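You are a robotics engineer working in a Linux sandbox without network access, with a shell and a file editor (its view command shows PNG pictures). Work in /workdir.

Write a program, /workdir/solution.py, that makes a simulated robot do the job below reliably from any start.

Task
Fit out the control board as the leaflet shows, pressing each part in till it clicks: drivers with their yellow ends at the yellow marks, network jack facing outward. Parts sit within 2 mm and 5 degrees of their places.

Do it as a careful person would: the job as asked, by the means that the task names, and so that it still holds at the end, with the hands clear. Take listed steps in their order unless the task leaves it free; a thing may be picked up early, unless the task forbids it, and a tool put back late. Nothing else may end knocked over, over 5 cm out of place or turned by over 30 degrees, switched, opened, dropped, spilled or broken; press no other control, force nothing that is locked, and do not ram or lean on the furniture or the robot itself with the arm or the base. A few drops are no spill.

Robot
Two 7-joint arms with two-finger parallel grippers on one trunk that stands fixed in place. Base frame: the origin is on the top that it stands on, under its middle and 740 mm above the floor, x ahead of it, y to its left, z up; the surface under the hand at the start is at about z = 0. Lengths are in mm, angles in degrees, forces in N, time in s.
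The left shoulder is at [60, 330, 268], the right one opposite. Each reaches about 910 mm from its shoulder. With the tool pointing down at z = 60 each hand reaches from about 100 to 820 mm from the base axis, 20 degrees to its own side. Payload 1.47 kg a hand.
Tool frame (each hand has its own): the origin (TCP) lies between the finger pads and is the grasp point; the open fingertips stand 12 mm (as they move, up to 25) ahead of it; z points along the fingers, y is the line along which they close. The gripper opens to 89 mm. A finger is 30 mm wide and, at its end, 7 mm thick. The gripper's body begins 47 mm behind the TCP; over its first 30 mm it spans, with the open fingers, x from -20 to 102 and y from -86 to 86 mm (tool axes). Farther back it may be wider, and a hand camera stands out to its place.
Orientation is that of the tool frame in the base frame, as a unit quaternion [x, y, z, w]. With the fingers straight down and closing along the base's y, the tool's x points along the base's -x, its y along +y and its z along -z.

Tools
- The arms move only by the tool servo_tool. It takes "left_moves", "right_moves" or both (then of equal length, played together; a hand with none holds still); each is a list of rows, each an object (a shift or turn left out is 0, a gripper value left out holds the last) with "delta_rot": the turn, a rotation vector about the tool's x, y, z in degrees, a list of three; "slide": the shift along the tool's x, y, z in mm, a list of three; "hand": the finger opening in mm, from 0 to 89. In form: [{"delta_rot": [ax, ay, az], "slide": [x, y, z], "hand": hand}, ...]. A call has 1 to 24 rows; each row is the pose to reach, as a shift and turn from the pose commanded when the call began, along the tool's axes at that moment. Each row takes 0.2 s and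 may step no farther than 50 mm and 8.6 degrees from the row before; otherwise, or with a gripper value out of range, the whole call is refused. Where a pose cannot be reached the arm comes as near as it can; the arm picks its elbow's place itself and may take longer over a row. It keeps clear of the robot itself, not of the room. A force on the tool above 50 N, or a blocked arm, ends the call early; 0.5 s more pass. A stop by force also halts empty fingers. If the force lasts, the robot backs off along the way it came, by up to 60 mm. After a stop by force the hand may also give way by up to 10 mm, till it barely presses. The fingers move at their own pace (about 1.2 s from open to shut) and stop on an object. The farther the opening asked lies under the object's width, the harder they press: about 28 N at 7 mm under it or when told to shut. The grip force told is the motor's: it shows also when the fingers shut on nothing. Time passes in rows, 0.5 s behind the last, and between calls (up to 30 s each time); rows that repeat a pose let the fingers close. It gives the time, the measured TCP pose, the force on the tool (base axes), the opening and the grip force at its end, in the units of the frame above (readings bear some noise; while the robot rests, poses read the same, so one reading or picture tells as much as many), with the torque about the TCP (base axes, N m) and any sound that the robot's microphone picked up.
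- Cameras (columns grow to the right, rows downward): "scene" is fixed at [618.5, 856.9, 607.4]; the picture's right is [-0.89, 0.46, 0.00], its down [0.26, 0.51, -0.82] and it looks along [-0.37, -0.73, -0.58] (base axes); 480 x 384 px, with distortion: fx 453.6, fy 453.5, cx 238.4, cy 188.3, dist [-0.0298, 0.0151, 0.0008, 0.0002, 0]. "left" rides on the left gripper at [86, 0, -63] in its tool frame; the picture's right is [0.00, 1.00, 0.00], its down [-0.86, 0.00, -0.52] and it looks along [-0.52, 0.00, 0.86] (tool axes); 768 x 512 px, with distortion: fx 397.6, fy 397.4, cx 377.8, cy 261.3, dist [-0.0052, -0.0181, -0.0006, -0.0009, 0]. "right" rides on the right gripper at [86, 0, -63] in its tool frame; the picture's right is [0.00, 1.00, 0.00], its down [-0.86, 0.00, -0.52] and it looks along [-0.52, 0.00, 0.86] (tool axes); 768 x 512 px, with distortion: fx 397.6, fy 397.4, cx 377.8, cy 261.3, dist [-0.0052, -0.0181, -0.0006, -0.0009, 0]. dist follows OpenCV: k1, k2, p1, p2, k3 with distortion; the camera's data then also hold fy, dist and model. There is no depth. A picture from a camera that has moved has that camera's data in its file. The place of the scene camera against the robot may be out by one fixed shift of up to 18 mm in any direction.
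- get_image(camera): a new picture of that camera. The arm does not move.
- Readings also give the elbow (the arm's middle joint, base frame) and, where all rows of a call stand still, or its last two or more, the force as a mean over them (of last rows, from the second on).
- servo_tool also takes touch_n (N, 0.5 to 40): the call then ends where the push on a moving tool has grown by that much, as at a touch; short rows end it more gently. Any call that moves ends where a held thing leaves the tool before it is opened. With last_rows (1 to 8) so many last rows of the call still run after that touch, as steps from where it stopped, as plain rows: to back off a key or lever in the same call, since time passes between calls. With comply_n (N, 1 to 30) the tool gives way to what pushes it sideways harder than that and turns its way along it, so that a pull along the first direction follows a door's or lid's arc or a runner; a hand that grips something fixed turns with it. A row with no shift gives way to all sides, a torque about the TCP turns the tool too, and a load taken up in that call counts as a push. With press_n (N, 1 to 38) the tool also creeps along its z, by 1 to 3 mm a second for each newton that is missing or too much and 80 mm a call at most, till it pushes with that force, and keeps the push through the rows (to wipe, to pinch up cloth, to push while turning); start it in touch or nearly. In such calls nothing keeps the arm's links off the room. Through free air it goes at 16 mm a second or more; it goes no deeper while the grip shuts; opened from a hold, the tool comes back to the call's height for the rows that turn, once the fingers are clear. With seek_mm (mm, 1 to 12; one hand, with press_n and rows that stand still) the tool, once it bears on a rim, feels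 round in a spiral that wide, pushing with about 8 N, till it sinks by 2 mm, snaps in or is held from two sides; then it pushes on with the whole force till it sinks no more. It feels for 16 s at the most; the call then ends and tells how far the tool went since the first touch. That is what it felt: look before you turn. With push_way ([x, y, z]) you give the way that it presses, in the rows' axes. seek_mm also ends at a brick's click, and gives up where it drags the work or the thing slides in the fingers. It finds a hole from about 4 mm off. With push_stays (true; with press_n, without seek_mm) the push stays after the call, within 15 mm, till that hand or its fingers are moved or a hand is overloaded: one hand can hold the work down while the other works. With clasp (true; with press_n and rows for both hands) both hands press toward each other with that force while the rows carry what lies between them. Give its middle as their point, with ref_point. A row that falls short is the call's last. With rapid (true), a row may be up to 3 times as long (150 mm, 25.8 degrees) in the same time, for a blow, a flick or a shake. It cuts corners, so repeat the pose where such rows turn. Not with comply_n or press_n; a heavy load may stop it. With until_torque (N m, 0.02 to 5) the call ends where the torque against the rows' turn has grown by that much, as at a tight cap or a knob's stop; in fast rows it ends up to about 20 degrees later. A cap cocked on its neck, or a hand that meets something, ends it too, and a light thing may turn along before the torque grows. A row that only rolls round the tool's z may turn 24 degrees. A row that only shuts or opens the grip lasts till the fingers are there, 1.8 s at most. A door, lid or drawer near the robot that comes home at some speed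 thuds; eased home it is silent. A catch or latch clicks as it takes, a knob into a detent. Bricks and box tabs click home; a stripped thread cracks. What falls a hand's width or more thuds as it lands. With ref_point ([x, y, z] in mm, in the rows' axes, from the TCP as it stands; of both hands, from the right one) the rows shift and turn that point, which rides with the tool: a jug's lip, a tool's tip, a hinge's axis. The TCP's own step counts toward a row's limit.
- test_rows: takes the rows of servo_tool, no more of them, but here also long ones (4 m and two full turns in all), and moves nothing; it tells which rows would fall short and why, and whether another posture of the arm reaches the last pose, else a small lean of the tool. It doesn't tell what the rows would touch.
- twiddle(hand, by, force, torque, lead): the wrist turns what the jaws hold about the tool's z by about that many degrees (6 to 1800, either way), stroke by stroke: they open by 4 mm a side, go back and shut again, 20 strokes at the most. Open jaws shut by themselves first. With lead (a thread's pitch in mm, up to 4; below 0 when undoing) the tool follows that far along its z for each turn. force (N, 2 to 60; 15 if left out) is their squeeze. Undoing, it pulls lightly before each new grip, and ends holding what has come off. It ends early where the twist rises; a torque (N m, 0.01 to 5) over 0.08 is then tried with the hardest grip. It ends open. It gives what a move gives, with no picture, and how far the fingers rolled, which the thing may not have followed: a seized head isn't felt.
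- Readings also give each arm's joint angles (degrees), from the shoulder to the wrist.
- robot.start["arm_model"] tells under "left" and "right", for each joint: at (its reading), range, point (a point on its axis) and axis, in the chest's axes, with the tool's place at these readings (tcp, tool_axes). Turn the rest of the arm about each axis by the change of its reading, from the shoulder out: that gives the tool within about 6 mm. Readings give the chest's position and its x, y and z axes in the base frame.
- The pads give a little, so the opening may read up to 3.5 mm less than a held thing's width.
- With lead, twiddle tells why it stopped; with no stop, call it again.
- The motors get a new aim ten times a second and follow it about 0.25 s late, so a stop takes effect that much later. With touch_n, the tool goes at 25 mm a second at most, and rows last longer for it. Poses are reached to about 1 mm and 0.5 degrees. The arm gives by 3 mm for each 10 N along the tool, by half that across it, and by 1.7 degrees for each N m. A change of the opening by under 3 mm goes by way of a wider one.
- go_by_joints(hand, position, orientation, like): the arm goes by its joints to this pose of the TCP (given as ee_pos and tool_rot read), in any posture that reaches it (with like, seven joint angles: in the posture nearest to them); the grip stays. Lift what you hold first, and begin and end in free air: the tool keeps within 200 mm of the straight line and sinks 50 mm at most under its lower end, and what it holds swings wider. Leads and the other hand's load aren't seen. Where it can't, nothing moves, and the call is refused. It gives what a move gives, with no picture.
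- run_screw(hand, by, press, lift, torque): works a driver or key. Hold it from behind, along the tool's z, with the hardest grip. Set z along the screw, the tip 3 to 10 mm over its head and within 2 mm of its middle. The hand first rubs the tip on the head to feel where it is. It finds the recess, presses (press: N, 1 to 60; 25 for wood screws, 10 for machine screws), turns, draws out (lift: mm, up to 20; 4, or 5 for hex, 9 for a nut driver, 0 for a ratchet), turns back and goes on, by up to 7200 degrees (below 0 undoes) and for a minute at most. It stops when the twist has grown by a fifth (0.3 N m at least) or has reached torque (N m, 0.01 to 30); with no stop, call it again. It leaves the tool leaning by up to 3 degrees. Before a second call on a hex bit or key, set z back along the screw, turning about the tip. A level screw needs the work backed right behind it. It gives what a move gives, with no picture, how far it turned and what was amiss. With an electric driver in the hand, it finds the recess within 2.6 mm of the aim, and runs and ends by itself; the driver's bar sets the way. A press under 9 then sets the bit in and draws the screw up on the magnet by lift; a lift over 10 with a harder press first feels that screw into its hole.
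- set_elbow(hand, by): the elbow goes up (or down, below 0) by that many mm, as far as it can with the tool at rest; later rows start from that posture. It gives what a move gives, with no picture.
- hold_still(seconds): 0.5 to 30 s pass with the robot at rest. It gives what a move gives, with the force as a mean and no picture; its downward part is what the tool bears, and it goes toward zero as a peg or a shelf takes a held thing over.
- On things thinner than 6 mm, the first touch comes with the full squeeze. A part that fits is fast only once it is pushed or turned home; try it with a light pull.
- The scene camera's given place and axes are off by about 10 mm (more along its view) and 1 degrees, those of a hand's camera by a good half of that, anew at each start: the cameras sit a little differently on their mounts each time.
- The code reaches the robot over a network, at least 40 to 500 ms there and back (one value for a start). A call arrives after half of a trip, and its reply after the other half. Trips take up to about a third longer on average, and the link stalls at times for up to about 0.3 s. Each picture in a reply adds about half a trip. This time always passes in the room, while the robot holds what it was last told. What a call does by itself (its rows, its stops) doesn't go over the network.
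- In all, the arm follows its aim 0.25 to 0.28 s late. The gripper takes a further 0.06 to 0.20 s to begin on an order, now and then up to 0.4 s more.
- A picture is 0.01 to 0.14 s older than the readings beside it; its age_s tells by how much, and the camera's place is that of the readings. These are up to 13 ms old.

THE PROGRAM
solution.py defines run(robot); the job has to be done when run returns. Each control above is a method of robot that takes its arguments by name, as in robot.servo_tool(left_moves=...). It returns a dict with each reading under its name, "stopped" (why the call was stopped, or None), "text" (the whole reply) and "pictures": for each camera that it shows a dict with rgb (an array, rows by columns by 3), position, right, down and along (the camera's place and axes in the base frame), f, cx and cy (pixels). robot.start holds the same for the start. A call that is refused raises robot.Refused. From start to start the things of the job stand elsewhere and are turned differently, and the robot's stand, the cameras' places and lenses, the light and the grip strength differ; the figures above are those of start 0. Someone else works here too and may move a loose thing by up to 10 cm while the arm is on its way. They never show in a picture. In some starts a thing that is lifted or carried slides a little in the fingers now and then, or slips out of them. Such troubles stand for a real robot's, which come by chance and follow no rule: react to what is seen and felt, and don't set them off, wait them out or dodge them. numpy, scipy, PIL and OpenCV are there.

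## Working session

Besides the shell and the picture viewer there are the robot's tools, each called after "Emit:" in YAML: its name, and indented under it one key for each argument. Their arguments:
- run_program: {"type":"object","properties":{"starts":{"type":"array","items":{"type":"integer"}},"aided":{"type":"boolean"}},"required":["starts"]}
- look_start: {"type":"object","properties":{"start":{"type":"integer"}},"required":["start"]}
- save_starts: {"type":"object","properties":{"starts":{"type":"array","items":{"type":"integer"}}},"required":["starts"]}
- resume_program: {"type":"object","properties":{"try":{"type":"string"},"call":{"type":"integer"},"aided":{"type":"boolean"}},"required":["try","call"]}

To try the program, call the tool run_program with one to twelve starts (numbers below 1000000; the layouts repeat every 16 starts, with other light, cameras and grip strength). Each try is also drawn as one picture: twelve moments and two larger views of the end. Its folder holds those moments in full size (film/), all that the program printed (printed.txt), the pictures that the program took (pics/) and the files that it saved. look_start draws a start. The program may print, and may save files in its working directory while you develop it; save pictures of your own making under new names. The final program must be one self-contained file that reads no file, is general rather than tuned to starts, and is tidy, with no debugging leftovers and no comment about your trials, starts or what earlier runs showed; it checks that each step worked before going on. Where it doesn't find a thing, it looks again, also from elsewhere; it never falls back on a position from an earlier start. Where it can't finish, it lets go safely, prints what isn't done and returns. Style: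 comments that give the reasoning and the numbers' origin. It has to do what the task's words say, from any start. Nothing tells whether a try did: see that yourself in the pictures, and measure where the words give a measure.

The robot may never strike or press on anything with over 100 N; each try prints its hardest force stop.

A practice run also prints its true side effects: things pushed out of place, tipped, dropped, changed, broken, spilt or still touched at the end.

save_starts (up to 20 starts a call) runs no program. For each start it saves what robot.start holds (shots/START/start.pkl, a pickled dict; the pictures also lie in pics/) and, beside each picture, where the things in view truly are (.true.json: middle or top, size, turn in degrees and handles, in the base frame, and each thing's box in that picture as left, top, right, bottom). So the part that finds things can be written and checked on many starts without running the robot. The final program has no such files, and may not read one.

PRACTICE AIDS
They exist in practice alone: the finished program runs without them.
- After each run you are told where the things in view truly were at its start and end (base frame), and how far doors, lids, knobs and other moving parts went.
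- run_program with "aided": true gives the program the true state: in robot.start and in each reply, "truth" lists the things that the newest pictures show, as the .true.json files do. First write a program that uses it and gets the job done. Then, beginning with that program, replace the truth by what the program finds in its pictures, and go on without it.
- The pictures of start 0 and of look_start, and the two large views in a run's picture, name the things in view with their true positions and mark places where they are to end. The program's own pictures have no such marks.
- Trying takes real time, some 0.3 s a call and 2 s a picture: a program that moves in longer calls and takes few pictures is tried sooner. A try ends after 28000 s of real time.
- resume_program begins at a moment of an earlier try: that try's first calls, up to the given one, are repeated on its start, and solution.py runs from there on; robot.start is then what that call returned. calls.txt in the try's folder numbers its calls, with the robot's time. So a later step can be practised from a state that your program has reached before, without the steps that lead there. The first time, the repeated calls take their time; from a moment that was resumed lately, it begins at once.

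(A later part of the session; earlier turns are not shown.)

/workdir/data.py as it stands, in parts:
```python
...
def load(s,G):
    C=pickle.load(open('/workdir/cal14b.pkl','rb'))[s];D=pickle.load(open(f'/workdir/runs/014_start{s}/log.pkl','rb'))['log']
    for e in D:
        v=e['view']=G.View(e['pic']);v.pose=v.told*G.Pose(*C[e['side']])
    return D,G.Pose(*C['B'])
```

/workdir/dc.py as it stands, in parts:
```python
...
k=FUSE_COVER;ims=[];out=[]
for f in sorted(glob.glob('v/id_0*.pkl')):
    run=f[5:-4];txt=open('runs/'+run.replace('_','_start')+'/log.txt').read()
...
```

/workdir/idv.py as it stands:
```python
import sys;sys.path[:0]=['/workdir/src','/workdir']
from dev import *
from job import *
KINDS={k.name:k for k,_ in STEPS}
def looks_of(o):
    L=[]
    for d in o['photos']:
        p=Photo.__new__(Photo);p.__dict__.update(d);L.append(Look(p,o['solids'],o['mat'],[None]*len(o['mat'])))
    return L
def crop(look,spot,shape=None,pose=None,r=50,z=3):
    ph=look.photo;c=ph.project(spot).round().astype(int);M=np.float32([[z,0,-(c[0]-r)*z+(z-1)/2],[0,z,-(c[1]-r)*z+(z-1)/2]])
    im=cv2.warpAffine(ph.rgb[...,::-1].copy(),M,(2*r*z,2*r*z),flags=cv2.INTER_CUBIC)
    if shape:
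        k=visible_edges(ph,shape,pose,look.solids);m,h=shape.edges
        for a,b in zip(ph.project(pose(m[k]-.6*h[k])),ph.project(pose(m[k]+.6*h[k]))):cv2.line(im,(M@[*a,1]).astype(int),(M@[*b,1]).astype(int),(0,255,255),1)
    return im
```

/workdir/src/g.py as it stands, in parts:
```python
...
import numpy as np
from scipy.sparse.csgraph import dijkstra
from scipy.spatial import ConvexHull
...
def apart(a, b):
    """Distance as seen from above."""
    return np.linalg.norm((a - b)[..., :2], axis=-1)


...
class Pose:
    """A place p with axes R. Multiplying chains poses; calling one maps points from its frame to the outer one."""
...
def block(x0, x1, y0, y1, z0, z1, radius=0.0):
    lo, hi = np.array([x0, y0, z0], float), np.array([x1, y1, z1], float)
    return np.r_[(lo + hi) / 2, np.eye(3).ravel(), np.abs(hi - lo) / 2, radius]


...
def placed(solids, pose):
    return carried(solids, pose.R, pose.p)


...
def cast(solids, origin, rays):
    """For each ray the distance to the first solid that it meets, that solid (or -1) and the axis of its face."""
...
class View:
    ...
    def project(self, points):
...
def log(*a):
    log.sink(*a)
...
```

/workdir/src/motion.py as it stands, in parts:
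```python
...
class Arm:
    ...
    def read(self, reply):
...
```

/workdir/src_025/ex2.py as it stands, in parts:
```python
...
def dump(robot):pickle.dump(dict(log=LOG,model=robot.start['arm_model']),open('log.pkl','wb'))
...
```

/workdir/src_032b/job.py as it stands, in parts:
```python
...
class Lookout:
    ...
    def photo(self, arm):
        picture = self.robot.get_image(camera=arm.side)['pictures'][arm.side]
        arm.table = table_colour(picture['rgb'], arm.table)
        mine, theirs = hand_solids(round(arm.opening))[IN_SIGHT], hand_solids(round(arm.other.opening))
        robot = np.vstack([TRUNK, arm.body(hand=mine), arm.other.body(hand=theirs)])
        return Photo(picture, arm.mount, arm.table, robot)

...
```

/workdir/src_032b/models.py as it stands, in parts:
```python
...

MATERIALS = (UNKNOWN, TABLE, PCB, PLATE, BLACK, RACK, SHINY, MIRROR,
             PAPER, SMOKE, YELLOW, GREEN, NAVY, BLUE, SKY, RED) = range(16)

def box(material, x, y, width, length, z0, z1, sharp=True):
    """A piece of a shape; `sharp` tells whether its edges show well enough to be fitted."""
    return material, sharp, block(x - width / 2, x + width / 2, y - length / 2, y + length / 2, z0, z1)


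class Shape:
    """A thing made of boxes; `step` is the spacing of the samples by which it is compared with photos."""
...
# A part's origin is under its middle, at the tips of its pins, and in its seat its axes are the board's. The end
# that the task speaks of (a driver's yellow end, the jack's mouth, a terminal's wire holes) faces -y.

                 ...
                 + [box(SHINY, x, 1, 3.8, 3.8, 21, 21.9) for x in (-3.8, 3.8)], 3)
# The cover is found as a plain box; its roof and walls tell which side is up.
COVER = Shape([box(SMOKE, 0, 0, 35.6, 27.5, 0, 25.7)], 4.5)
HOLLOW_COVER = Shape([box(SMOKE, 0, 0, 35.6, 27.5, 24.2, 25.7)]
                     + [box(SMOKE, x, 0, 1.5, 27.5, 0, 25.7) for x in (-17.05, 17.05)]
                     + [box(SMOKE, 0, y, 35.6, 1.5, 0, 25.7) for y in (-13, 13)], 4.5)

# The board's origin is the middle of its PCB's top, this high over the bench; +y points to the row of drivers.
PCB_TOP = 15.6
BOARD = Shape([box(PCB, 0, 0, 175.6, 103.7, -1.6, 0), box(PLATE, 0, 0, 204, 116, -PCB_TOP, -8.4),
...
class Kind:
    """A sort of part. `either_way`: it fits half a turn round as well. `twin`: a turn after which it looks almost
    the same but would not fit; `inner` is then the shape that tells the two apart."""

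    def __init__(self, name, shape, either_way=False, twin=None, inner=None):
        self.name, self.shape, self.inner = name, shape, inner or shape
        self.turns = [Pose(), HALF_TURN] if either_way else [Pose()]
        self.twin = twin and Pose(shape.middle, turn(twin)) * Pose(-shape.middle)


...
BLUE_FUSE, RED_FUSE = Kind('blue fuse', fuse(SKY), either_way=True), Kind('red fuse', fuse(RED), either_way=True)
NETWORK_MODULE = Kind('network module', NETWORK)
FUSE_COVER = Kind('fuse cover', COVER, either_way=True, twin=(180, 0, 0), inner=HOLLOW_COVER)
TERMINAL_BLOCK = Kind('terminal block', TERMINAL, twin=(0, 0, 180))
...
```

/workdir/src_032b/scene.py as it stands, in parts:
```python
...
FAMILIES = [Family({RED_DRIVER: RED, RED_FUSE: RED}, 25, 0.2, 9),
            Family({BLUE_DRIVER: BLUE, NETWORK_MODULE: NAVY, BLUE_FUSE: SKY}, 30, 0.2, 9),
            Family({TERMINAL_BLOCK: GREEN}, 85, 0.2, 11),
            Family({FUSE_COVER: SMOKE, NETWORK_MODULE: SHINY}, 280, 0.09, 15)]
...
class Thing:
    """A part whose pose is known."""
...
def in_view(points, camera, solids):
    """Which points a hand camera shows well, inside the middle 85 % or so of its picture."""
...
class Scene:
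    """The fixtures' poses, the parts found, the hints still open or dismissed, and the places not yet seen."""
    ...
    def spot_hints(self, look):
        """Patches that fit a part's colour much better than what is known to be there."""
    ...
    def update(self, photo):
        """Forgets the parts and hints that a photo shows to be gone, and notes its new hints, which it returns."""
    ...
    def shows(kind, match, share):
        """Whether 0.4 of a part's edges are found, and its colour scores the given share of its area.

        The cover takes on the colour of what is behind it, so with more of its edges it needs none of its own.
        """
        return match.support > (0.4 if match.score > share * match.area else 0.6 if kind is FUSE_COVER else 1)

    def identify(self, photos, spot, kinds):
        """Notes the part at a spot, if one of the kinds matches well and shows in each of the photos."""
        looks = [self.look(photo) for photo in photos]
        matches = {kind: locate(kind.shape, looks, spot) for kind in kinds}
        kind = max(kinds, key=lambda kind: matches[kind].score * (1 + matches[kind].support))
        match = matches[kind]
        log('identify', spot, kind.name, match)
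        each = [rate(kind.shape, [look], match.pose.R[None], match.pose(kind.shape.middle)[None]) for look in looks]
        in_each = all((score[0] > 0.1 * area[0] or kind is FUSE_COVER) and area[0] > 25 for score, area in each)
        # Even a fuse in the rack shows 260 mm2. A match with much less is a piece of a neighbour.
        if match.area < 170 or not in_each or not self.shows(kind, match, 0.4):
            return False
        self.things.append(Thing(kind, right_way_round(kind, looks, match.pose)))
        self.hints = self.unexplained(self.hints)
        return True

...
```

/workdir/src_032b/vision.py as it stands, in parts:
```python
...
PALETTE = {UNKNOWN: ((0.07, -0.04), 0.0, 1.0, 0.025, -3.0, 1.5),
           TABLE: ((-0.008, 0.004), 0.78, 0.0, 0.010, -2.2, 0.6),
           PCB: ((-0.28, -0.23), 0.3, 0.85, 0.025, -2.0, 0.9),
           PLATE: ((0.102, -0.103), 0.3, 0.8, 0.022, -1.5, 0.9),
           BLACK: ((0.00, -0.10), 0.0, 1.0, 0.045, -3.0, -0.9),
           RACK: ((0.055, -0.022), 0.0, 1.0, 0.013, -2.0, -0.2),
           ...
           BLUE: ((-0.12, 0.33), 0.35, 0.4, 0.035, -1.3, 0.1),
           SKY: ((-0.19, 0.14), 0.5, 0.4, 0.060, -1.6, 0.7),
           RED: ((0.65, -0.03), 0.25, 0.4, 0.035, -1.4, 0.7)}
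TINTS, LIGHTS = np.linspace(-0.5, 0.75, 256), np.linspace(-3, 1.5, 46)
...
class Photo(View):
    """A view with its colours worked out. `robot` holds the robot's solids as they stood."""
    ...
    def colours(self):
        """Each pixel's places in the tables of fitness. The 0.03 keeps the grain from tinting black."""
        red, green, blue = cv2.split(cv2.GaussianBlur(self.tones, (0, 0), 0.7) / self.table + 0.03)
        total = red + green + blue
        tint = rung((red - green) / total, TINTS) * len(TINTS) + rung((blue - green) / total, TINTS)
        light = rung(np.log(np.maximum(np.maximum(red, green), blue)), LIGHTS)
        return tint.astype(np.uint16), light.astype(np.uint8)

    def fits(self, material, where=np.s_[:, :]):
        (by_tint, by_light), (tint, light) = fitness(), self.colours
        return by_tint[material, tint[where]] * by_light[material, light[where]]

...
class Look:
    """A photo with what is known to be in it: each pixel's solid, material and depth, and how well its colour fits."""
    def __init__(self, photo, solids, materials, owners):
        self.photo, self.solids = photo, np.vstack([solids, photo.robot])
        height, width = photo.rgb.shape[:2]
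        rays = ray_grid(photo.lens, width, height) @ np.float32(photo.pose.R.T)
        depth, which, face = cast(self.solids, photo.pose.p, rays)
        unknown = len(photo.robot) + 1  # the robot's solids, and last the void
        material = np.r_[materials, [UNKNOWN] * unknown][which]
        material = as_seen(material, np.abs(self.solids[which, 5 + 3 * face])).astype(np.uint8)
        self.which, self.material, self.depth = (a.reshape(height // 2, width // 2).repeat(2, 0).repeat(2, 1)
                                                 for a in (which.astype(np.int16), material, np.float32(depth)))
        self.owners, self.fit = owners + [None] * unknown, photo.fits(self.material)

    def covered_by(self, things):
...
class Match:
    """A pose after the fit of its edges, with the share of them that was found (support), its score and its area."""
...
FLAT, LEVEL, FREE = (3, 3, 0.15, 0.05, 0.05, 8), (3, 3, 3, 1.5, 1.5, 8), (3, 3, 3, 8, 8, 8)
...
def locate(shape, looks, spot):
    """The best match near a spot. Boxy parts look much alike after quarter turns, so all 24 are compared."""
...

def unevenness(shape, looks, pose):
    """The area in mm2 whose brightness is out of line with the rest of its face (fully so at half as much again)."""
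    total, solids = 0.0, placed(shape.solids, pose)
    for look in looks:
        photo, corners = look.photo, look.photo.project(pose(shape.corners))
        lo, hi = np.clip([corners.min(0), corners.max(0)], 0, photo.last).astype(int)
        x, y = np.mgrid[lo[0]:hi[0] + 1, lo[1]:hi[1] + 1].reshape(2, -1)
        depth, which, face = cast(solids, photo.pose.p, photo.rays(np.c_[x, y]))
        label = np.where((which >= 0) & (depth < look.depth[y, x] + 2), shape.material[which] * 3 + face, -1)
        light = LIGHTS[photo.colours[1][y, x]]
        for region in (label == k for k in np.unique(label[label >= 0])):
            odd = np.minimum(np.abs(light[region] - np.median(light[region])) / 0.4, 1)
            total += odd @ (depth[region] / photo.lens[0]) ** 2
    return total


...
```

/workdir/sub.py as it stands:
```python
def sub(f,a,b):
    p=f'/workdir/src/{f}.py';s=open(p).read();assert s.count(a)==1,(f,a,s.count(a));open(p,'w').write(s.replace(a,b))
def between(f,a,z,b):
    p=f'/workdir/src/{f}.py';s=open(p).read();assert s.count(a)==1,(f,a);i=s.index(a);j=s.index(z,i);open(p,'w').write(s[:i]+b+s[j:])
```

View /workdir/v/a.png

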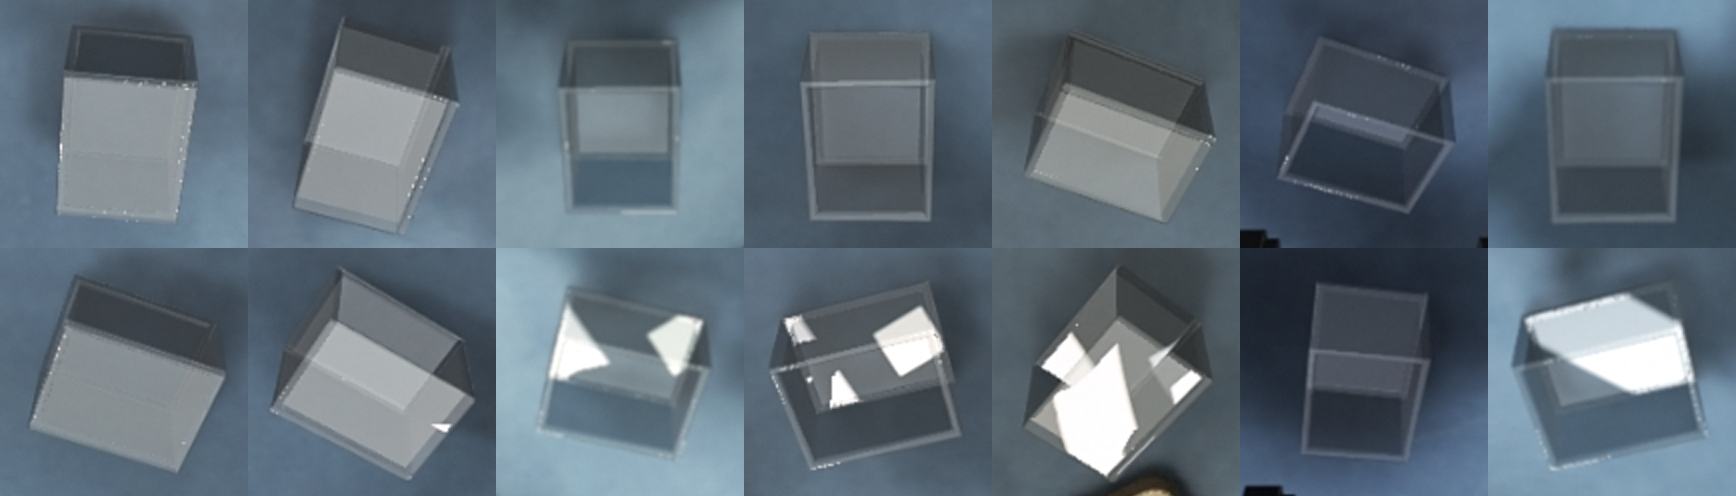

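```bash
cd /workdir && cat > dc2.py <<'E'
from idv import *
k=FUSE_COVER
O=pickle.load(open('v/covers.pkl','rb'))
def layers(photo,pose,x,y):
    rays=photo.rays(np.c_[x,y]);return sum(cast(s[None],photo.pose.p,rays)[1]>=0 for s in placed(HOLLOW_COVER.solids,pose))
for o in O:
    P=o['pose']
    if o['run']=='032_55' and o['n']==605:o['tilt']=180
    if o['tilt']==90:
        yaw={451:42,391:-23}[o['n']]
    if abs(P.R[2,2])>.5 and (P.R[2,2]>0)!=(o['tilt']==0):P=P*k.twin
    if o['n']==451 and o['run']=='032_55':P=P*k.twin
    L=looks_of(o);s=''
    for look in L:
        ph=look.photo;c=ph.project(P(k.shape.corners));lo,hi=np.clip([c.min(0),c.max(0)],0,ph.last).astype(int)
        x,y=np.mgrid[lo[0]:hi[0]+1,lo[1]:hi[1]+1].reshape(2,-1)
        d=layers(ph,P*k.twin,x,y)-layers(ph,P,x,y)
        r,g,b=(cv2.GaussianBlur(ph.tones,(0,0),1)[y,x]/ph.table).T;ok=ph.rgb[y,x].max(1)<235
        for e in (b-.744*r,(b-r)/(b+r),(b-.65*r),-g):
            s+=' %6.3f'%(np.median(e[(d>0)&ok])-np.median(e[(d<0)&ok]))
        s+=' (%4d %4d)|'%((d>0).sum(),(d<0).sum())
    old=[(lambda m:m.score-2*unevenness(k.inner,L,m.pose))(Match(k.shape,L,p,np.array(LEVEL)/10)) for p in (P,P*k.twin)]
    print(o['run'],o['n'],'%3d'%o['tilt'],s,'%.0f'%(old[0]-old[1]))
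E
python dc2.py
```

```text
025_23 264   0   0.007  0.049 -0.063  0.650 (1361 1961)|  0.024  0.035 -0.046  0.631 (1641 2262)| 2311
026_33 292   0   0.007  0.056 -0.060  0.613 (1510 2211)|  0.030  0.049 -0.036  0.583 (1829 2526)| 2245
026_34 298   0   0.031  0.069 -0.028  0.535 (1665 2459)|  0.030  0.098 -0.024  0.470 (2154 2554)| 2163
026_35 426   0   0.040  0.047 -0.025  0.564 (1426 2173)|  0.013  0.060 -0.063  0.680 (1735 2429)| 1836
026_36 292   0   0.020  0.066 -0.051  0.609 (1852 2522)|  0.042  0.049 -0.032  0.642 (1493 2260)| 2393
026_37 303   0   0.020  0.053 -0.023  0.369 (1801 2580)| -0.011  0.058 -0.065  0.495 (1899 2640)| 1769
026_40 252   0   0.012  0.035 -0.043  0.488 (1244 1925)| -0.020  0.025 -0.079  0.546 (1608 2284)| 1614
026_42 361   0  -0.001  0.050 -0.068  0.602 (1180 1772)| -0.011  0.050 -0.089  0.719 (1542 2141)| 2354
026_43 286   0  -0.007  0.060 -0.064  0.502 (1584 2296)|  0.013  0.057 -0.039  0.450 (1628 2311)| 2032
026_45 251   0  -0.018  0.054 -0.077  0.543 (1850 2623)| -0.007  0.033 -0.056  0.431 (1754 2554)| 2299
026_46 300   0   0.014  0.063 -0.049  0.578 (2183 2543)|  0.012  0.045 -0.045  0.507 ( 908 1167)| 2708
032_55 431   0   0.008  0.060 -0.068  0.702 (1423 2240)|  0.023  0.050 -0.047  0.647 (1878 2701)| 1769
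032_55 451  90   0.010  0.006 -0.000  0.154 ( 647 1255)|  0.018  0.021 -0.010  0.253 (2218 2452)| -397
032_55 518 180   0.120  0.071  0.134 -0.149 (1914 1260)|  0.085  0.068  0.086 -0.065 (2303 1683)| 227
032_55 534 180   0.012  0.025 -0.002  0.131 (2322 1689)|  0.124  0.116  0.087  0.305 (2058 1439)| 534
032_55 550 180   0.018  0.026  0.010  0.083 (1906 1283)|  0.121  0.121  0.088  0.176 (2340 1718)| 414
032_55 568 180   0.020  0.019  0.010  0.098 (2256 1402)|  0.036  0.039  0.016  0.129 (2670 1848)| 433
032_55 586 180   0.018  0.026  0.010  0.082 (1900 1250)|  0.115  0.117  0.086  0.151 (2352 1728)| 400
032_55 605 180   0.020  0.019  0.009  0.105 (2213 1421)|  0.038  0.041  0.019  0.131 (2673 1857)| 467
032_55 623 180   0.117  0.069  0.131 -0.144 (1922 1308)|  0.088  0.070  0.085 -0.042 (2298 1674)| 196
032_55 642 180   0.010  0.021 -0.004  0.129 (2336 1722)|  0.096  0.069  0.097 -0.004 (2074 1454)| 697
032_61 374   0  -0.006  0.055 -0.076  0.633 (1806 2513)|  0.009  0.047 -0.070  0.719 (1544 2275)| 2538
032_61 391  90  -0.049  0.005 -0.118  0.672 (2322 2437)| -0.007 -0.011  0.005 -0.244 (1883 1512)| -501
032_66 365   0   0.007  0.043 -0.053  0.536 (1816 2837)|  0.016  0.070 -0.043  0.534 (2426 2926)| 2034
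032_66 387 180   0.024  0.063  0.011  0.131 (2526 2201)|  0.051  0.054  0.031  0.131 (2067 1747)| -9
032_66 440 180   0.004  0.016 -0.009  0.096 (2292 1411)|  0.172  0.147  0.079  0.781 (2714 1834)| -26
032_66 496 180   0.009  0.012 -0.003  0.129 (1853 1203)|  0.049  0.056  0.034  0.167 (2229 1604)| 524
```

```bash
cd /workdir && cat > dc3.py <<'E'
from idv import *
from scipy.optimize import nnls
k=FUSE_COVER
O=pickle.load(open('v/covers.pkl','rb'))
def resid(look,pose,mode):
    ph=look.photo;c=ph.project(pose(k.shape.corners));lo,hi=np.clip([c.min(0)-4,c.max(0)+4],0,ph.last).astype(int)
    x,y=np.mgrid[lo[0]:hi[0]+1:2,lo[1]:hi[1]+1:2].reshape(2,-1);ok=(ph.rgb[y,x].max(1)<235)&(look.material[y,x]==TABLE);x,y=x[ok],y[ok]
    rays=ph.rays(np.c_[x,y]);hit=np.array([cast(s[None],ph.pose.p,rays)[1]>=0 for s in placed(HOLLOW_COVER.solids,pose)],float)
    r,g,b=(cv2.GaussianBlur(ph.tones,(0,0),1)[y,x]/ph.table).T;t=(r-b)/(b+r)
    A=np.c_[hit[0],hit[1]+hit[2],hit[3]+hit[4]] if mode==0 else hit.sum(0)[:,None] if mode==1 else hit.T
    return nnls(A-A.mean(0),t-t.mean())[1]**2
for o in O:
    P=o['pose']
    if o['run']=='032_55' and o['n']==605:o['tilt']=180
    if abs(P.R[2,2])>.5 and (P.R[2,2]>0)!=(o['tilt']==0):P=P*k.twin
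    if o['tilt']==90:P=P*k.twin
    L=looks_of(o)
    print(o['run'],o['n'],'%3d'%o['tilt'],*[np.round([np.log(resid(l,P*k.twin,m)/resid(l,P,m)) for l in L],2) for m in (0,1,2)])
E
python dc3.py; cat g2.out g3.out | cut -c1-20
```

```text
025_23 264   0 [1.01 0.9 ] [0.52 0.64] [0.6  0.49]
026_33 292   0 [1.22 1.18] [0.55 0.72] [0.78 0.67]
026_34 298   0 [1.27 1.66] [0.72 0.39] [0.74 1.32]
026_35 426   0 [1.18 1.4 ] [0.64 0.78] [0.7  0.86]
026_36 292   0 [1.45 1.23] [0.83 0.65] [0.85 0.67]
026_37 303   0 [0.91 1.03] [0.55 0.65] [0.44 0.58]
026_40 252   0 [0.98 0.74] [0.43 0.44] [0.63 0.38]
026_42 361   0 [1.01 1.31] [0.51 0.73] [0.61 0.85]
026_43 286   0 [1.26 1.03] [0.39 0.61] [0.88 0.47]
026_45 251   0 [1.35 0.79] [0.52 0.49] [0.93 0.44]
026_46 300   0 [1.28 0.96] [0.81 0.54] [0.82 0.51]
032_55 431   0 [1.29 1.08] [0.48 0.71] [0.99 0.71]
032_55 451  90 [0.1  0.24] [0.14 0.39] [0.05 0.09]
032_55 518 180 [0.77 0.88] [0.1  0.34] [0.69 0.55]
032_55 534 180 [0.56 0.95] [0.49 0.28] [0.16 0.65]
032_55 550 180 [0.43 0.86] [0.31 0.28] [0.02 0.49]
032_55 568 180 [0.16 0.91] [0.19 0.59] [-0.15  0.47]
032_55 586 180 [0.56 0.83] [0.38 0.26] [0.08 0.48]
032_55 605 180 [0.25 1.02] [0.27 0.63] [-0.2   0.49]
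032_55 623 180 [0.82 0.86] [0.1  0.37] [0.75 0.47]
032_55 642 180 [0.26 0.84] [0.27 0.16] [0.05 0.69]
032_61 374   0 [1.37 1.23] [0.69 0.7 ] [0.93 0.7 ]
032_61 391  90 [-0.1   0.23] [-0.23  0.31] [-0.    0.12]
032_66 365   0 [0.88 1.39] [0.48 0.65] [0.41 1.14]
032_66 387 180 [0.7  0.91] [0.6  0.69] [0.3  0.35]
032_66 440 180 [0.12 1.25] [0.11 0.46] [-0.07  0.67]
032_66 496 180 [0.01 1.09] [0.08 0.64] [-0.12  0.44]
032_60 [34, 39, 39, 
```

```bash
cd /workdir && cat > e2.py <<'E'
from sub import *
sub('g','from scipy.sparse.csgraph import dijkstra','from scipy.optimize import nnls\nfrom scipy.sparse.csgraph import dijkstra')
between('models','# The cover is found as a plain box','\n# The board\'s origin','''# The cover is found as a plain box; its roof and its two pairs of walls tell which side is open.
COVER = Shape([box(SMOKE, 0, 0, 35.6, 27.5, 0, 25.7)], 4.5)
COVER_WALLS = ([block(-17.8, 17.8, -13.75, 13.75, 24.2, 25.7)],
               [block(16.3 * side, 17.8 * side, -13.75, 13.75, 0, 25.7) for side in (-1, 1)],
               [block(-17.8, 17.8, 12.25 * side, 13.75 * side, 0, 25.7) for side in (-1, 1)])
''')
sub('models','''    the same but would not fit; `inner` is then the shape that tells the two apart."""

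    def __init__(self, name, shape, either_way=False, twin=None, inner=None):
        self.name, self.shape, self.inner = name, shape, inner or shape
''','''    the same but would not fit."""

    def __init__(self, name, shape, either_way=False, twin=None):
        self.name, self.shape = name, shape
''')
sub('models',', twin=(180, 0, 0), inner=HOLLOW_COVER)',', twin=(180, 0, 0))')
between('vision','def unevenness(','#DEV','''def pixels_round(shape, photo, pose):
    """Columns and rows of the pixels in a frame round the shape."""
    corners = photo.project(pose(shape.corners))
    lo, hi = np.clip([corners.min(0) - 4, corners.max(0) + 4], 0, photo.last).astype(int)
    return np.mgrid[lo[0]:hi[0] + 1, lo[1]:hi[1] + 1].reshape(2, -1)


def unevenness(shape, look, pose):
    """The area in mm2 whose brightness is out of line with the rest of its face (fully so at half as much again)."""
    photo, total = look.photo, 0.0
    x, y = pixels_round(shape, photo, pose)
    depth, which, face = cast(placed(shape.solids, pose), photo.pose.p, photo.rays(np.c_[x, y]))
    label = np.where((which >= 0) & (depth < look.depth[y, x] + 2), shape.material[which] * 3 + face, -1)
    light = LIGHTS[photo.colours[1][y, x]]
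    for region in (label == k for k in np.unique(label[label >= 0])):
        odd = np.minimum(np.abs(light[region] - np.median(light[region])) / 0.4, 1)
        total += odd @ (depth[region] / photo.lens[0]) ** 2
    return total


def haze_misfit(look, pose):
    """How much of the cover's tints is unexplained if each wall that a ray crosses greys the ground behind it.

    Pixels with another ground are left out, and so are those that the lamps' reflections turn white.
    """
    photo = look.photo
    x, y = pixels_round(COVER, photo, pose)
    ground = look.material[y, x]
    usable = (ground == np.bincount(ground).argmax()) & (photo.rgb[y, x].max(1) < 235)
    if usable.sum() < 100:
        return 1.0
    x, y = x[usable], y[usable]
    rays = photo.rays(np.c_[x, y])
    crossed = np.array([sum(cast(placed(wall, pose), photo.pose.p, rays)[1] >= 0 for wall in walls)
                        for walls in COVER_WALLS]).T
    red, _, blue = (cv2.GaussianBlur(photo.tones, (0, 0), 1.0)[y, x] / photo.table + 0.03).T
    greyness = (red - blue) / (red + blue)
    return nnls(crossed - crossed.mean(0), greyness - greyness.mean())[1]


def right_way_round(kind, looks, pose):
    """Of a pose and its twin the one that explains the cover's haze, or holes that else are blots on plain faces."""
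    if not kind.twin:
        return pose
    if kind is FUSE_COVER:
        return min(pose, pose * kind.twin, key=lambda option: np.prod([haze_misfit(look, option) for look in looks]))
    options = [Match(kind.shape, looks, option, np.array(LEVEL) / 10) for option in (pose, pose * kind.twin)]
    blots = [sum(unevenness(kind.shape, look, match.pose) for look in looks) for match in options]
    return options[np.argmax([match.score - 2 * area for match, area in zip(options, blots)])].pose
''')
E
python e2.py && cat > dc4.py <<'E'
from idv import *
k=FUSE_COVER;s=''
for o in pickle.load(open('v/covers.pkl','rb')):
    P=right_way_round(k,looks_of(o),o['pose']);s+=' %d/%.0f'%(o['tilt'],np.degrees(np.arccos(P.R[2,2].clip(-1,1))))+('' if o['tilt']!=90 else '(%s)'%P)
print(s)
E
python dc4.py; sleep 400; cat g2.out g3.out | cut -c1-20
```

```text
 0/0 0/0 0/0 0/0 0/0 0/0 0/0 0/0 0/0 0/0 0/0 0/0 90/90([358.1 372.2  13.7] [ 42.6   0.  -90. ]) 180/180 180/180 180/180 180/180 180/180 0/180 180/180 180/180 0/0 90/90([434.7 213.9  13.6] [157.   0. -90.]) 0/0 180/180 180/180 180/180
032_60 [34, 39, 39, 
032_62 [32, 51, 51, 
032_64 [31, 35, 35, 
032_63 [31, 36, 56, 
032_67 [32, 32, 49, 
032_68 [31, 48, 75, 
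```

```bash
cd /workdir && cat > pal.py <<'E'
# palette regression: python pal.py hints|ids old|new
from idv import *
import glob,vision
if sys.argv[2]!='old':exec(open('pal_'+sys.argv[2]+'.txt').read())
FAM={'red':0,'blue':1,'network':1,'terminal':2,'cover':3}
def fam(name):
    if 'cover' in name:return {3}
    if 'network' in name:return {1,3}
    if 'terminal' in name:return {2}
    if 'rack' in name or 'board' in name:return set()
    return {0} if 'red' in name else {1} if 'blue' in name else {0,1}
if sys.argv[1]=='hints':
    C=Counter()
    for f in sorted(glob.glob('v/hn_*.pkl')):
        for o in pickle.load(open(f,'rb')):
            sc=Scene();b=np.array(o['board']);sc.board=Pose(b[:3],b[3:].reshape(3,3));sc.things=[1]
            p=Photo.__new__(Photo);p.__dict__.update(o['photos'][0]);look=Look(p,o['solids'],o['mat'],[1 if w else None for w in o['own']])
            if o['n']<28:continue
            H=[h for h in sc.spot_hints(look) if not any(apart(h.middle,m)<.8*r for m,r in o['things'])]
            T=[t for t in o['truth'] or [] if fam(t['name']) and t['centre'][2]<45 and t['centre'][0]>-50]
            for h in H:
                k=FAMILIES.index(h.family);near=[t for t in T if apart(np.array(t['centre']),h.middle)<25]
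                C['hint',k,'true' if any(k in fam(t['name']) for t in near) else 'piece' if near else 'false']+=1
            for t in T:
                c=np.array(t['centre'],float)
                if not any(apart(c,m)<8 for m,r in o['things']) and in_view(c[None],p.pose,np.vstack([o['solids'],p.robot]))[0]:
                    C['part',t['name'].split(' ')[-1] if 'fuse' not in t['name'] else t['name'],any(apart(c,h.middle)<25 and FAMILIES.index(h.family) in fam(t['name']) for h in H)]+=1
    print(sorted(C.items()))
else:
    out={}
    for f in sorted(glob.glob('v/id_0*.pkl')):
        for i,o in enumerate(pickle.load(open(f,'rb'))):
            if not any(n in o['kinds'] for n in sys.argv[3:]):continue
            L=looks_of(o);M={n:locate(KINDS[n].shape,L,o['spot']) for n in o['kinds']};n=max(M,key=lambda n:M[n].score*(1+M[n].support));m=M[n]
            out[f[5:-4],o['n'],i]=(n,m.pose(KINDS[n].shape.middle),m.score,m.area,m.support,m.area>=170 and Scene.shows(KINDS[n],m,.4),sorted(x.score*(1+x.support) for x in M.values())[-2:])
    pickle.dump(out,open('v/pal_%s.pkl'%sys.argv[2],'wb'))
E
cat > pal_a.txt <<'E'
PALETTE[SKY]=((-0.165, 0.195), 0.5, 0.4, 0.05, -1.6, 0.7)
E
cat > pal_b.txt <<'E'
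PALETTE[SKY]=((-0.165, 0.195), 0.5, 0.4, 0.05, -1.6, 0.7)
PALETTE[TABLE]=((-0.018, 0.016), 0.69, 0.0, 0.011, -2.2, 0.6)
E
while pgrep -f grab2 >/dev/null; do sleep 5; done; (python pal.py hints old > p0.out &  python pal.py hints a > p1.out; python pal.py hints b > p2.out; wait); for f in p0 p1 p2; do tr -d "'" < $f.out; done
```

```text
[((hint, 0, true), 155), ((hint, 1, false), 93), ((hint, 1, piece), 3), ((hint, 1, true), 367), ((hint, 2, true), 292), ((hint, 3, false), 18), ((hint, 3, piece), 16), ((hint, 3, true), 198), ((part, block, False), 5), ((part, block, True), 216), ((part, blue fuse, False), 48), ((part, blue fuse, True), 86), ((part, driver, False), 4), ((part, driver, True), 194), ((part, fuse cover, True), 126), ((part, module, True), 74), ((part, red fuse, True), 53)]
[((hint, 0, true), 155), ((hint, 1, false), 28), ((hint, 1, piece), 2), ((hint, 1, true), 413), ((hint, 2, true), 292), ((hint, 3, false), 18), ((hint, 3, piece), 16), ((hint, 3, true), 198), ((part, block, False), 5), ((part, block, True), 216), ((part, blue fuse, True), 134), ((part, driver, False), 4), ((part, driver, True), 194), ((part, fuse cover, True), 126), ((part, module, True), 74), ((part, red fuse, True), 53)]
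[((hint, 0, true), 155), ((hint, 1, false), 27), ((hint, 1, piece), 2), ((hint, 1, true), 413), ((hint, 2, true), 292), ((hint, 3, false), 19), ((hint, 3, piece), 16), ((hint, 3, true), 195), ((part, block, False), 5), ((part, block, True), 216), ((part, blue fuse, True), 134), ((part, driver, False), 4), ((part, driver, True), 194), ((part, fuse cover, False), 3), ((part, fuse cover, True), 123), ((part, module, True), 74), ((part, red fuse, True), 53)]
```

```bash
cd /workdir && (timeout 570 python pal.py ids old "blue fuse" & timeout 570 python pal.py ids a "blue fuse"; wait); ls -la v/pal_*.pkl
```

```text
-rw-r--r-- 1 agent agent 39025 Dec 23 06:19 v/pal_a.pkl
-rw-r--r-- 1 agent agent 39060 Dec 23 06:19 v/pal_old.pkl
```

```bash
cd /workdir && cat > palcmp.py <<'E'
import pickle,sys,numpy as np
A,B=(pickle.load(open('v/pal_%s.pkl'%n,'rb')) for n in sys.argv[1:3])
f=lambda r:'%s %s %.0f/%.0f %.2f %s'%(r[0],r[1].round(),r[2],r[3],r[4],'OK' if r[5] else '--')
for k in A:
    a,b=A[k],B[k]
    if a[5]!=b[5] or (a[5] and (a[0]!=b[0] or np.linalg.norm(a[1]-b[1])>1)):print(k[:2],f(a),'|',f(b))
for D in (A,B):
    for n in {r[0] for r in A.values()}:
        R=[r for r in D.values() if r[0]==n and r[5]];print(n,len(R),'share',np.percentile([r[2]/r[3] for r in R],[0,10,50]).round(2),'margin',np.percentile([r[6][1]/max(r[6][0],1) for r in R],[0,10,50]).round(2))
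E
python palcmp.py old a
```

```text
('032_54', 374) blue fuse [182.  34.  11.] 193/193 0.60 OK | network module [193.  40.  12.] 200/932 0.45 --
('032_54', 421) network module [163.  69.  12.] 226/924 0.24 -- | blue fuse [153.  64.  10.] 184/196 0.59 OK
('032_54', 431) blue fuse [250.  57.  -2.] 197/455 0.43 OK | blue fuse [244.  67.   9.] 118/294 0.39 --
('032_54', 435) blue fuse [220. 137.  10.] 149/327 0.45 OK | blue fuse [217. 140.  10.] 123/329 0.47 --
('032_54', 439) blue fuse [234. 121.  10.] 140/306 0.42 OK | blue fuse [241. 116.  10.] 119/332 0.43 --
('032_54', 590) blue fuse [355. 123.  -3.] 208/413 0.61 OK | blue fuse [352. 123.  -2.] 138/429 0.57 --
('032_62', 309) blue fuse [354. 427.  -3.] 180/418 0.43 OK | blue fuse [353. 427.   9.] 230/315 0.81 OK
('032_62', 319) blue fuse [346. 418.   2.] 217/588 0.30 -- | blue fuse [353. 426.   9.] 284/292 0.94 OK
('032_62', 331) blue fuse [ 345. -152.    2.] 289/494 0.25 -- | blue driver [ 345. -147.   -6.] 151/220 0.52 OK
('032_62', 342) blue fuse [240. 119.  17.] 194/338 0.47 OK | blue fuse [236. 122.  14.] 120/297 0.37 --
('032_62', 473) blue fuse [354. 433.   2.] 161/572 0.25 -- | blue fuse [353. 427.  10.] 253/320 0.84 OK
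('032_62', 496) blue fuse [346. 415.   2.] 186/583 0.39 -- | blue fuse [353. 426.   9.] 286/351 0.91 OK
('032_62', 513) network module [355. 429.   1.] 226/1042 0.36 -- | blue fuse [352. 428.   3.] 282/489 0.49 OK
('032_62', 519) blue fuse [363. 433.  -3.] 233/446 0.46 OK | blue fuse [353. 427.   9.] 237/323 0.87 OK
('032_62', 523) blue fuse [346. 421.   2.] 160/586 0.43 -- | blue fuse [353. 426.   9.] 242/324 0.88 OK
('032_62', 537) blue fuse [367. 436.   2.] 183/586 0.10 -- | blue fuse [353. 427.  10.] 175/312 0.61 OK
('032_62', 545) blue fuse [355. 429.   2.] 165/573 0.36 -- | blue fuse [353. 426.   9.] 225/313 0.90 OK
('032_62', 564) blue fuse [356. 430.  -1.] 209/486 0.36 -- | blue fuse [352. 426.   9.] 249/328 0.88 OK
('032_62', 585) blue fuse [345. 418.   2.] 233/590 0.34 -- | blue fuse [353. 429.   2.] 265/466 0.49 OK
('032_62', 621) blue fuse [355. 428.  -2.] 204/456 0.42 OK | blue fuse [347. 425.   8.] 234/573 0.29 --
('032_62', 627) blue fuse [348. 416.   2.] 217/594 0.32 -- | blue fuse [353. 426.   9.] 249/347 0.88 OK
('032_62', 737) blue fuse [353. 433.   2.] 169/579 0.23 -- | blue fuse [353. 426.  10.] 244/324 0.89 OK
('032_62', 761) blue fuse [355. 428.  -1.] 213/460 0.43 OK | blue fuse [353. 426.   9.] 242/325 0.85 OK
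('032_62', 809) blue fuse [353. 427.  -1.] 175/462 0.57 -- | blue fuse [353. 427.   9.] 253/347 0.90 OK
('032_62', 821) blue fuse [345. 416.  -3.] 211/429 0.54 OK | blue fuse [353. 426.   9.] 293/354 0.90 OK
network module 33 share [0.42 0.67 1.05] margin [2.2  2.56 3.13]
blue driver 87 share [0.78 1.03 1.2 ] margin [1.18 2.44 5.41]
blue fuse 49 share [0.43 0.46 0.78] margin [1.03 1.71 5.21]
network module 33 share [0.42 0.67 1.05] margin [2.2  2.56 3.13]
blue driver 88 share [0.69 1.01 1.19] margin [1.18 2.35 5.41]
blue fuse 55 share [0.41 0.72 0.95] margin [1.05 2.09 6.13]
```

```bash
cd /workdir && python - <<'E'
from sub import *
sub('vision',"SKY: ((-0.19, 0.14), 0.5, 0.4, 0.060, -1.6, 0.7)","SKY: ((-0.165, 0.195), 0.5, 0.4, 0.050, -1.6, 0.7)")
E
cat > pal_c.txt <<'E'
PALETTE[TABLE]=((-0.02, 0.018), 0.72, 0.0, 0.010, -2.2, 0.6)
E
cat > pal_d.txt <<'E'
PALETTE[SKY]=((-0.165, 0.195), 0.55, 0.25, 0.05, -1.6, 0.7)
E
((python pal.py hints c > p0.out; timeout 450 python pal.py ids c "blue fuse") & (python pal.py hints d > p1.out; timeout 450 python pal.py ids d "blue fuse"); wait);  for f in p0 p1; do tr -d "'" < $f.out; done; python palcmp.py a c; python palcmp.py a d
```

```text
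[((hint, 0, true), 155), ((hint, 1, false), 27), ((hint, 1, piece), 2), ((hint, 1, true), 413), ((hint, 2, true), 292), ((hint, 3, false), 21), ((hint, 3, piece), 18), ((hint, 3, true), 196), ((part, block, False), 5), ((part, block, True), 216), ((part, blue fuse, True), 134), ((part, driver, False), 4), ((part, driver, True), 194), ((part, fuse cover, False), 3), ((part, fuse cover, True), 123), ((part, module, True), 74), ((part, red fuse, True), 53)]
[((hint, 0, true), 155), ((hint, 1, false), 27), ((hint, 1, piece), 3), ((hint, 1, true), 411), ((hint, 2, true), 292), ((hint, 3, false), 18), ((hint, 3, piece), 16), ((hint, 3, true), 198), ((part, block, False), 5), ((part, block, True), 216), ((part, blue fuse, False), 1), ((part, blue fuse, True), 133), ((part, driver, False), 4), ((part, driver, True), 194), ((part, fuse cover, True), 126), ((part, module, True), 74), ((part, red fuse, True), 53)]
('032_54', 343) blue fuse [238.  61.  10.] 118/286 0.46 OK | blue fuse [240.  66.   9.] 130/183 0.60 OK
('032_54', 404) network module [191.  40.  12.] 209/962 0.31 -- | blue fuse [180.  36.  11.] 156/218 0.42 OK
('032_54', 421) blue fuse [153.  64.  10.] 184/196 0.59 OK | network module [162.  71.  12.] 238/928 0.27 --
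('032_62', 301) blue driver [211.  93.   2.] 140/105 0.71 -- | blue fuse [220.  88.   6.] 117/173 0.64 OK
('032_62', 331) blue driver [ 345. -147.   -6.] 151/220 0.52 OK | blue fuse [ 347. -157.   -2.] 77/392 0.47 --
('032_62', 365) blue fuse [350. 423.   2.] 215/578 0.41 -- | blue fuse [353. 426.   9.] 236/325 0.93 OK
('032_62', 423) blue fuse [349. 426.   9.] 254/581 0.38 -- | blue fuse [353. 426.   9.] 264/334 0.81 OK
('032_62', 513) blue fuse [352. 428.   3.] 282/489 0.49 OK | blue fuse [353. 426.   9.] 248/358 0.91 OK
('032_62', 537) blue fuse [353. 427.  10.] 175/312 0.61 OK | blue fuse [353. 427.   9.] 194/310 0.75 OK
('032_62', 585) blue fuse [353. 429.   2.] 265/466 0.49 OK | blue fuse [353. 427.   9.] 232/283 0.87 OK
('032_62', 615) blue fuse [349. 421.   2.] 239/582 0.29 -- | blue fuse [353. 426.   9.] 252/355 0.87 OK
('032_62', 621) blue fuse [347. 425.   8.] 234/573 0.29 -- | blue fuse [353. 426.   9.] 243/324 0.82 OK
('032_62', 649) blue fuse [347. 426.   8.] 206/581 0.37 -- | blue fuse [353. 426.   9.] 233/324 0.80 OK
('032_62', 699) blue fuse [349. 426.  10.] 263/565 0.33 -- | blue fuse [353. 426.   9.] 259/336 0.86 OK
('032_62', 767) blue fuse [348. 428.   9.] 240/596 0.37 -- | blue fuse [353. 427.   9.] 234/317 0.82 OK
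blue fuse 55 share [0.41 0.72 0.95] margin [1.05 2.09 6.13]
network module 33 share [0.42 0.67 1.05] margin [2.2  2.56 3.13]
blue driver 88 share [0.69 1.01 1.19] margin [1.18 2.35 5.41]
blue fuse 63 share [0.63 0.7  0.88] margin [1.03 5.23 9.19]
network module 33 share [0.42 0.67 1.05] margin [2.2  2.55 3.23]
blue driver 87 share [0.78 1.03 1.2 ] margin [1.3  2.74 6.6 ]
('026_42', 33) blue fuse [331. 108.   2.] 404/474 0.32 -- | blue fuse [330. 108.   8.] 432/455 0.71 OK
('032_54', 343) blue fuse [238.  61.  10.] 118/286 0.46 OK | blue fuse [240.  64.  10.] 127/223 0.61 OK
('032_54', 421) blue fuse [153.  64.  10.] 184/196 0.59 OK | network module [163.  69.  12.] 226/924 0.24 --
('032_62', 365) blue fuse [350. 423.   2.] 215/578 0.41 -- | blue fuse [353. 426.   9.] 242/325 0.93 OK
('032_62', 406) blue fuse [184. 157.  11.] 171/546 0.36 -- | blue driver [184. 155.  -6.] 114/273 0.42 OK
('032_62', 423) blue fuse [349. 426.   9.] 254/581 0.38 -- | blue fuse [353. 426.   9.] 266/339 0.81 OK
('032_62', 513) blue fuse [352. 428.   3.] 282/489 0.49 OK | blue fuse [353. 426.   9.] 249/358 0.91 OK
('032_62', 537) blue fuse [353. 427.  10.] 175/312 0.61 OK | blue fuse [353. 426.   9.] 202/302 0.77 OK
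('032_62', 585) blue fuse [353. 429.   2.] 265/466 0.49 OK | network module [345. 421.   1.] 222/1085 0.35 --
('032_62', 615) blue fuse [349. 421.   2.] 239/582 0.29 -- | blue fuse [353. 426.   9.] 255/355 0.88 OK
('032_62', 621) blue fuse [347. 425.   8.] 234/573 0.29 -- | blue fuse [353. 426.   9.] 247/323 0.82 OK
('032_62', 649) blue fuse [347. 426.   8.] 206/581 0.37 -- | blue fuse [353. 426.   9.] 234/324 0.80 OK
('032_62', 767) blue fuse [348. 428.   9.] 240/596 0.37 -- | blue fuse [353. 427.   9.] 240/317 0.82 OK
blue driver 88 share [0.69 1.01 1.19] margin [1.18 2.35 5.41]
network module 33 share [0.42 0.67 1.05] margin [2.2  2.56 3.13]
blue fuse 55 share [0.41 0.72 0.95] margin [1.05 2.09 6.13]
blue driver 89 share [0.42 0.99 1.18] margin [1.18 2.21 5.41]
network module 33 share [0.42 0.67 1.05] margin [2.2  2.56 3.13]
blue fuse 60 share [0.57 0.72 0.92] margin [1.25 2.14 5.71]
```

```bash
cd /workdir && python - <<'E'
from sub import *
sub('models','''MATERIALS = (UNKNOWN, TABLE, PCB, PLATE, BLACK, RACK, SHINY, MIRROR,
             PAPER, SMOKE, YELLOW, GREEN, NAVY, BLUE, SKY, RED) = range(16)''','''MATERIALS = (UNKNOWN, TABLE, SHADE, PCB, PLATE, BLACK, RACK, SHINY, MIRROR,
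             PAPER, SMOKE, YELLOW, GREEN, NAVY, BLUE, SKY, RED) = range(17)'''.replace('TABLE, SHADE, PCB','TABLE, PCB').replace('SKY, RED)','SKY, RED, SHADE)'))
sub('vision','''           PCB: ((-0.28''','''           SHADE: ((-0.022, 0.022), 0.86, 0.0, 0.010, -2.2, 0.0),  # in some lights the bench is bluer in a shadow
           PCB: ((-0.28''')
sub('vision','''        self.owners, self.fit = owners + [None] * unknown, photo.fits(self.material)
''','''        self.owners = owners + [None] * unknown
        self.fit = np.maximum(photo.fits(self.material), photo.fits(SHADE) * (self.material == TABLE))
''')
sub('scene','''        # Even a fuse in the rack shows 260 mm2. A match with much less is a piece of a neighbour.
        if match.area < 170 or not in_each or not self.shows(kind, match, 0.4):
            return False
        self.things.append(Thing(kind, right_way_round(kind, looks, match.pose)))
''','''        # Even a fuse in the rack shows 260 mm2. A match with much less, or sunk into the bench, is something else.
        sunk = Thing(kind, match.pose).floor < -2.5
        if match.area < 170 or sunk or not in_each or not self.shows(kind, match, 0.4):
            return False
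        self.things.append(Thing(kind, right_way_round(kind, looks, match.pose)))
''')
E
echo "" > pal_e.txt; ((python pal.py hints e > p0.out;) & timeout 500 python pal.py ids e "blue fuse"; wait);  for f in p0; do tr -d "'" < $f.out; done; python palcmp.py c e
```

```text
[((hint, 0, true), 155), ((hint, 1, false), 27), ((hint, 1, piece), 2), ((hint, 1, true), 413), ((hint, 2, true), 292), ((hint, 3, false), 18), ((hint, 3, piece), 16), ((hint, 3, true), 198), ((part, block, False), 5), ((part, block, True), 216), ((part, blue fuse, True), 134), ((part, driver, False), 4), ((part, driver, True), 194), ((part, fuse cover, True), 126), ((part, module, True), 74), ((part, red fuse, True), 53)]
('026_42', 33) blue fuse [331. 108.   2.] 405/467 0.30 -- | blue fuse [330. 108.   8.] 436/458 0.74 OK
('032_54', 343) blue fuse [240.  66.   9.] 130/183 0.60 OK | blue fuse [242.  68.   8.] 130/191 0.63 OK
('032_54', 374) network module [186.  36.  12.] 154/964 0.35 -- | blue fuse [181.  36.  11.] 146/171 0.71 OK
('032_54', 404) blue fuse [180.  36.  11.] 156/218 0.42 OK | blue fuse [182.  35.  11.] 144/217 0.47 OK
('032_62', 301) blue fuse [220.  88.   6.] 117/173 0.64 OK | blue driver [213.  98.   2.] 131/83 0.62 --
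blue driver 87 share [0.78 1.03 1.2 ] margin [1.3  2.74 6.6 ]
blue fuse 63 share [0.63 0.7  0.88] margin [1.03 5.23 9.19]
network module 33 share [0.42 0.67 1.05] margin [2.2  2.55 3.23]
blue driver 87 share [0.78 1.02 1.2 ] margin [1.23 2.68 6.72]
blue fuse 64 share [0.66 0.69 0.91] margin [ 1.02  5.62 10.45]
network module 33 share [0.42 0.66 1.05] margin [2.2  2.45 3.2 ]
```

```bash
cd /workdir && cat > d54.py <<'E'
from idv import *
ims=[]
for run,n in (('032_54',343),('032_54',374),('032_54',404),('032_62',301),('032_62',406)):
    o=[o for o in pickle.load(open('v/id_%s.pkl'%run,'rb')) if o['n']==n][0];L=looks_of(o);m=locate(BLUE_FUSE.shape,L,o['spot']);print(m)
    ims.append(np.vstack([crop(l,m.pose(BLUE_FUSE.shape.middle),BLUE_FUSE.shape,m.pose,80,2) for l in L]))
cv2.imwrite('v/a.png',np.hstack(ims))
E
python d54.py; grep -h "fixture" runs/032_start54/log.txt runs/032_start62/log.txt | cut -c1-120
```

```text
[243.8  66.   17.4] [ -45.2   16.  -177. ] score 130 area 191 support 0.63
[178.   34.5  20. ] [-135.5   18.7 -171.6] score 146 area 171 support 0.71
[178.2  32.9  19.4] [-134.7   24.7 -171.5] score 144 area 217 support 0.47
[204.5  99.1   1.8] [-22.8  88.1   0. ] score 55 area 96 support 0.50
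[178.1 137.9   4. ] [66.4 74.2 -1.5] score 67 area 119 support 0.59
  20.2 #10 fixture [524.7  71.    5.4] [-135.8   -0.   -29.6] score 57356 area 124582 support 0.61
  20.2 #10 fixture [199.3  87.4  -0. ] [-136.7    0.     0. ] score 9951 area 11947 support 0.53
  52.7 #27 fixture [516.5  67.3   5.4] [-135.8   -0.   -29.6] score 60756 area 119154 support 0.95
  52.7 #27 fixture [194.3  88.3   0. ] [-135.1    0.    -0. ] score 10308 area 12322 support 0.97
  17.7 #10 fixture [470.7  29.8   5.4] [-136.8    0.   -29.6] score 68224 area 111277 support 1.00
  17.7 #10 fixture [176.4 108.9   0. ] [-112.5    0.     0. ] score 12671 area 13430 support 0.94
  44.2 #27 fixture [470.9  28.9   5.4] [-136.7    0.   -29.6] score 67282 area 109732 support 1.00
  44.2 #27 fixture [176.5 107.6  -0. ] [-112.4    0.     0. ] score 12609 area 13424 support 0.93
```

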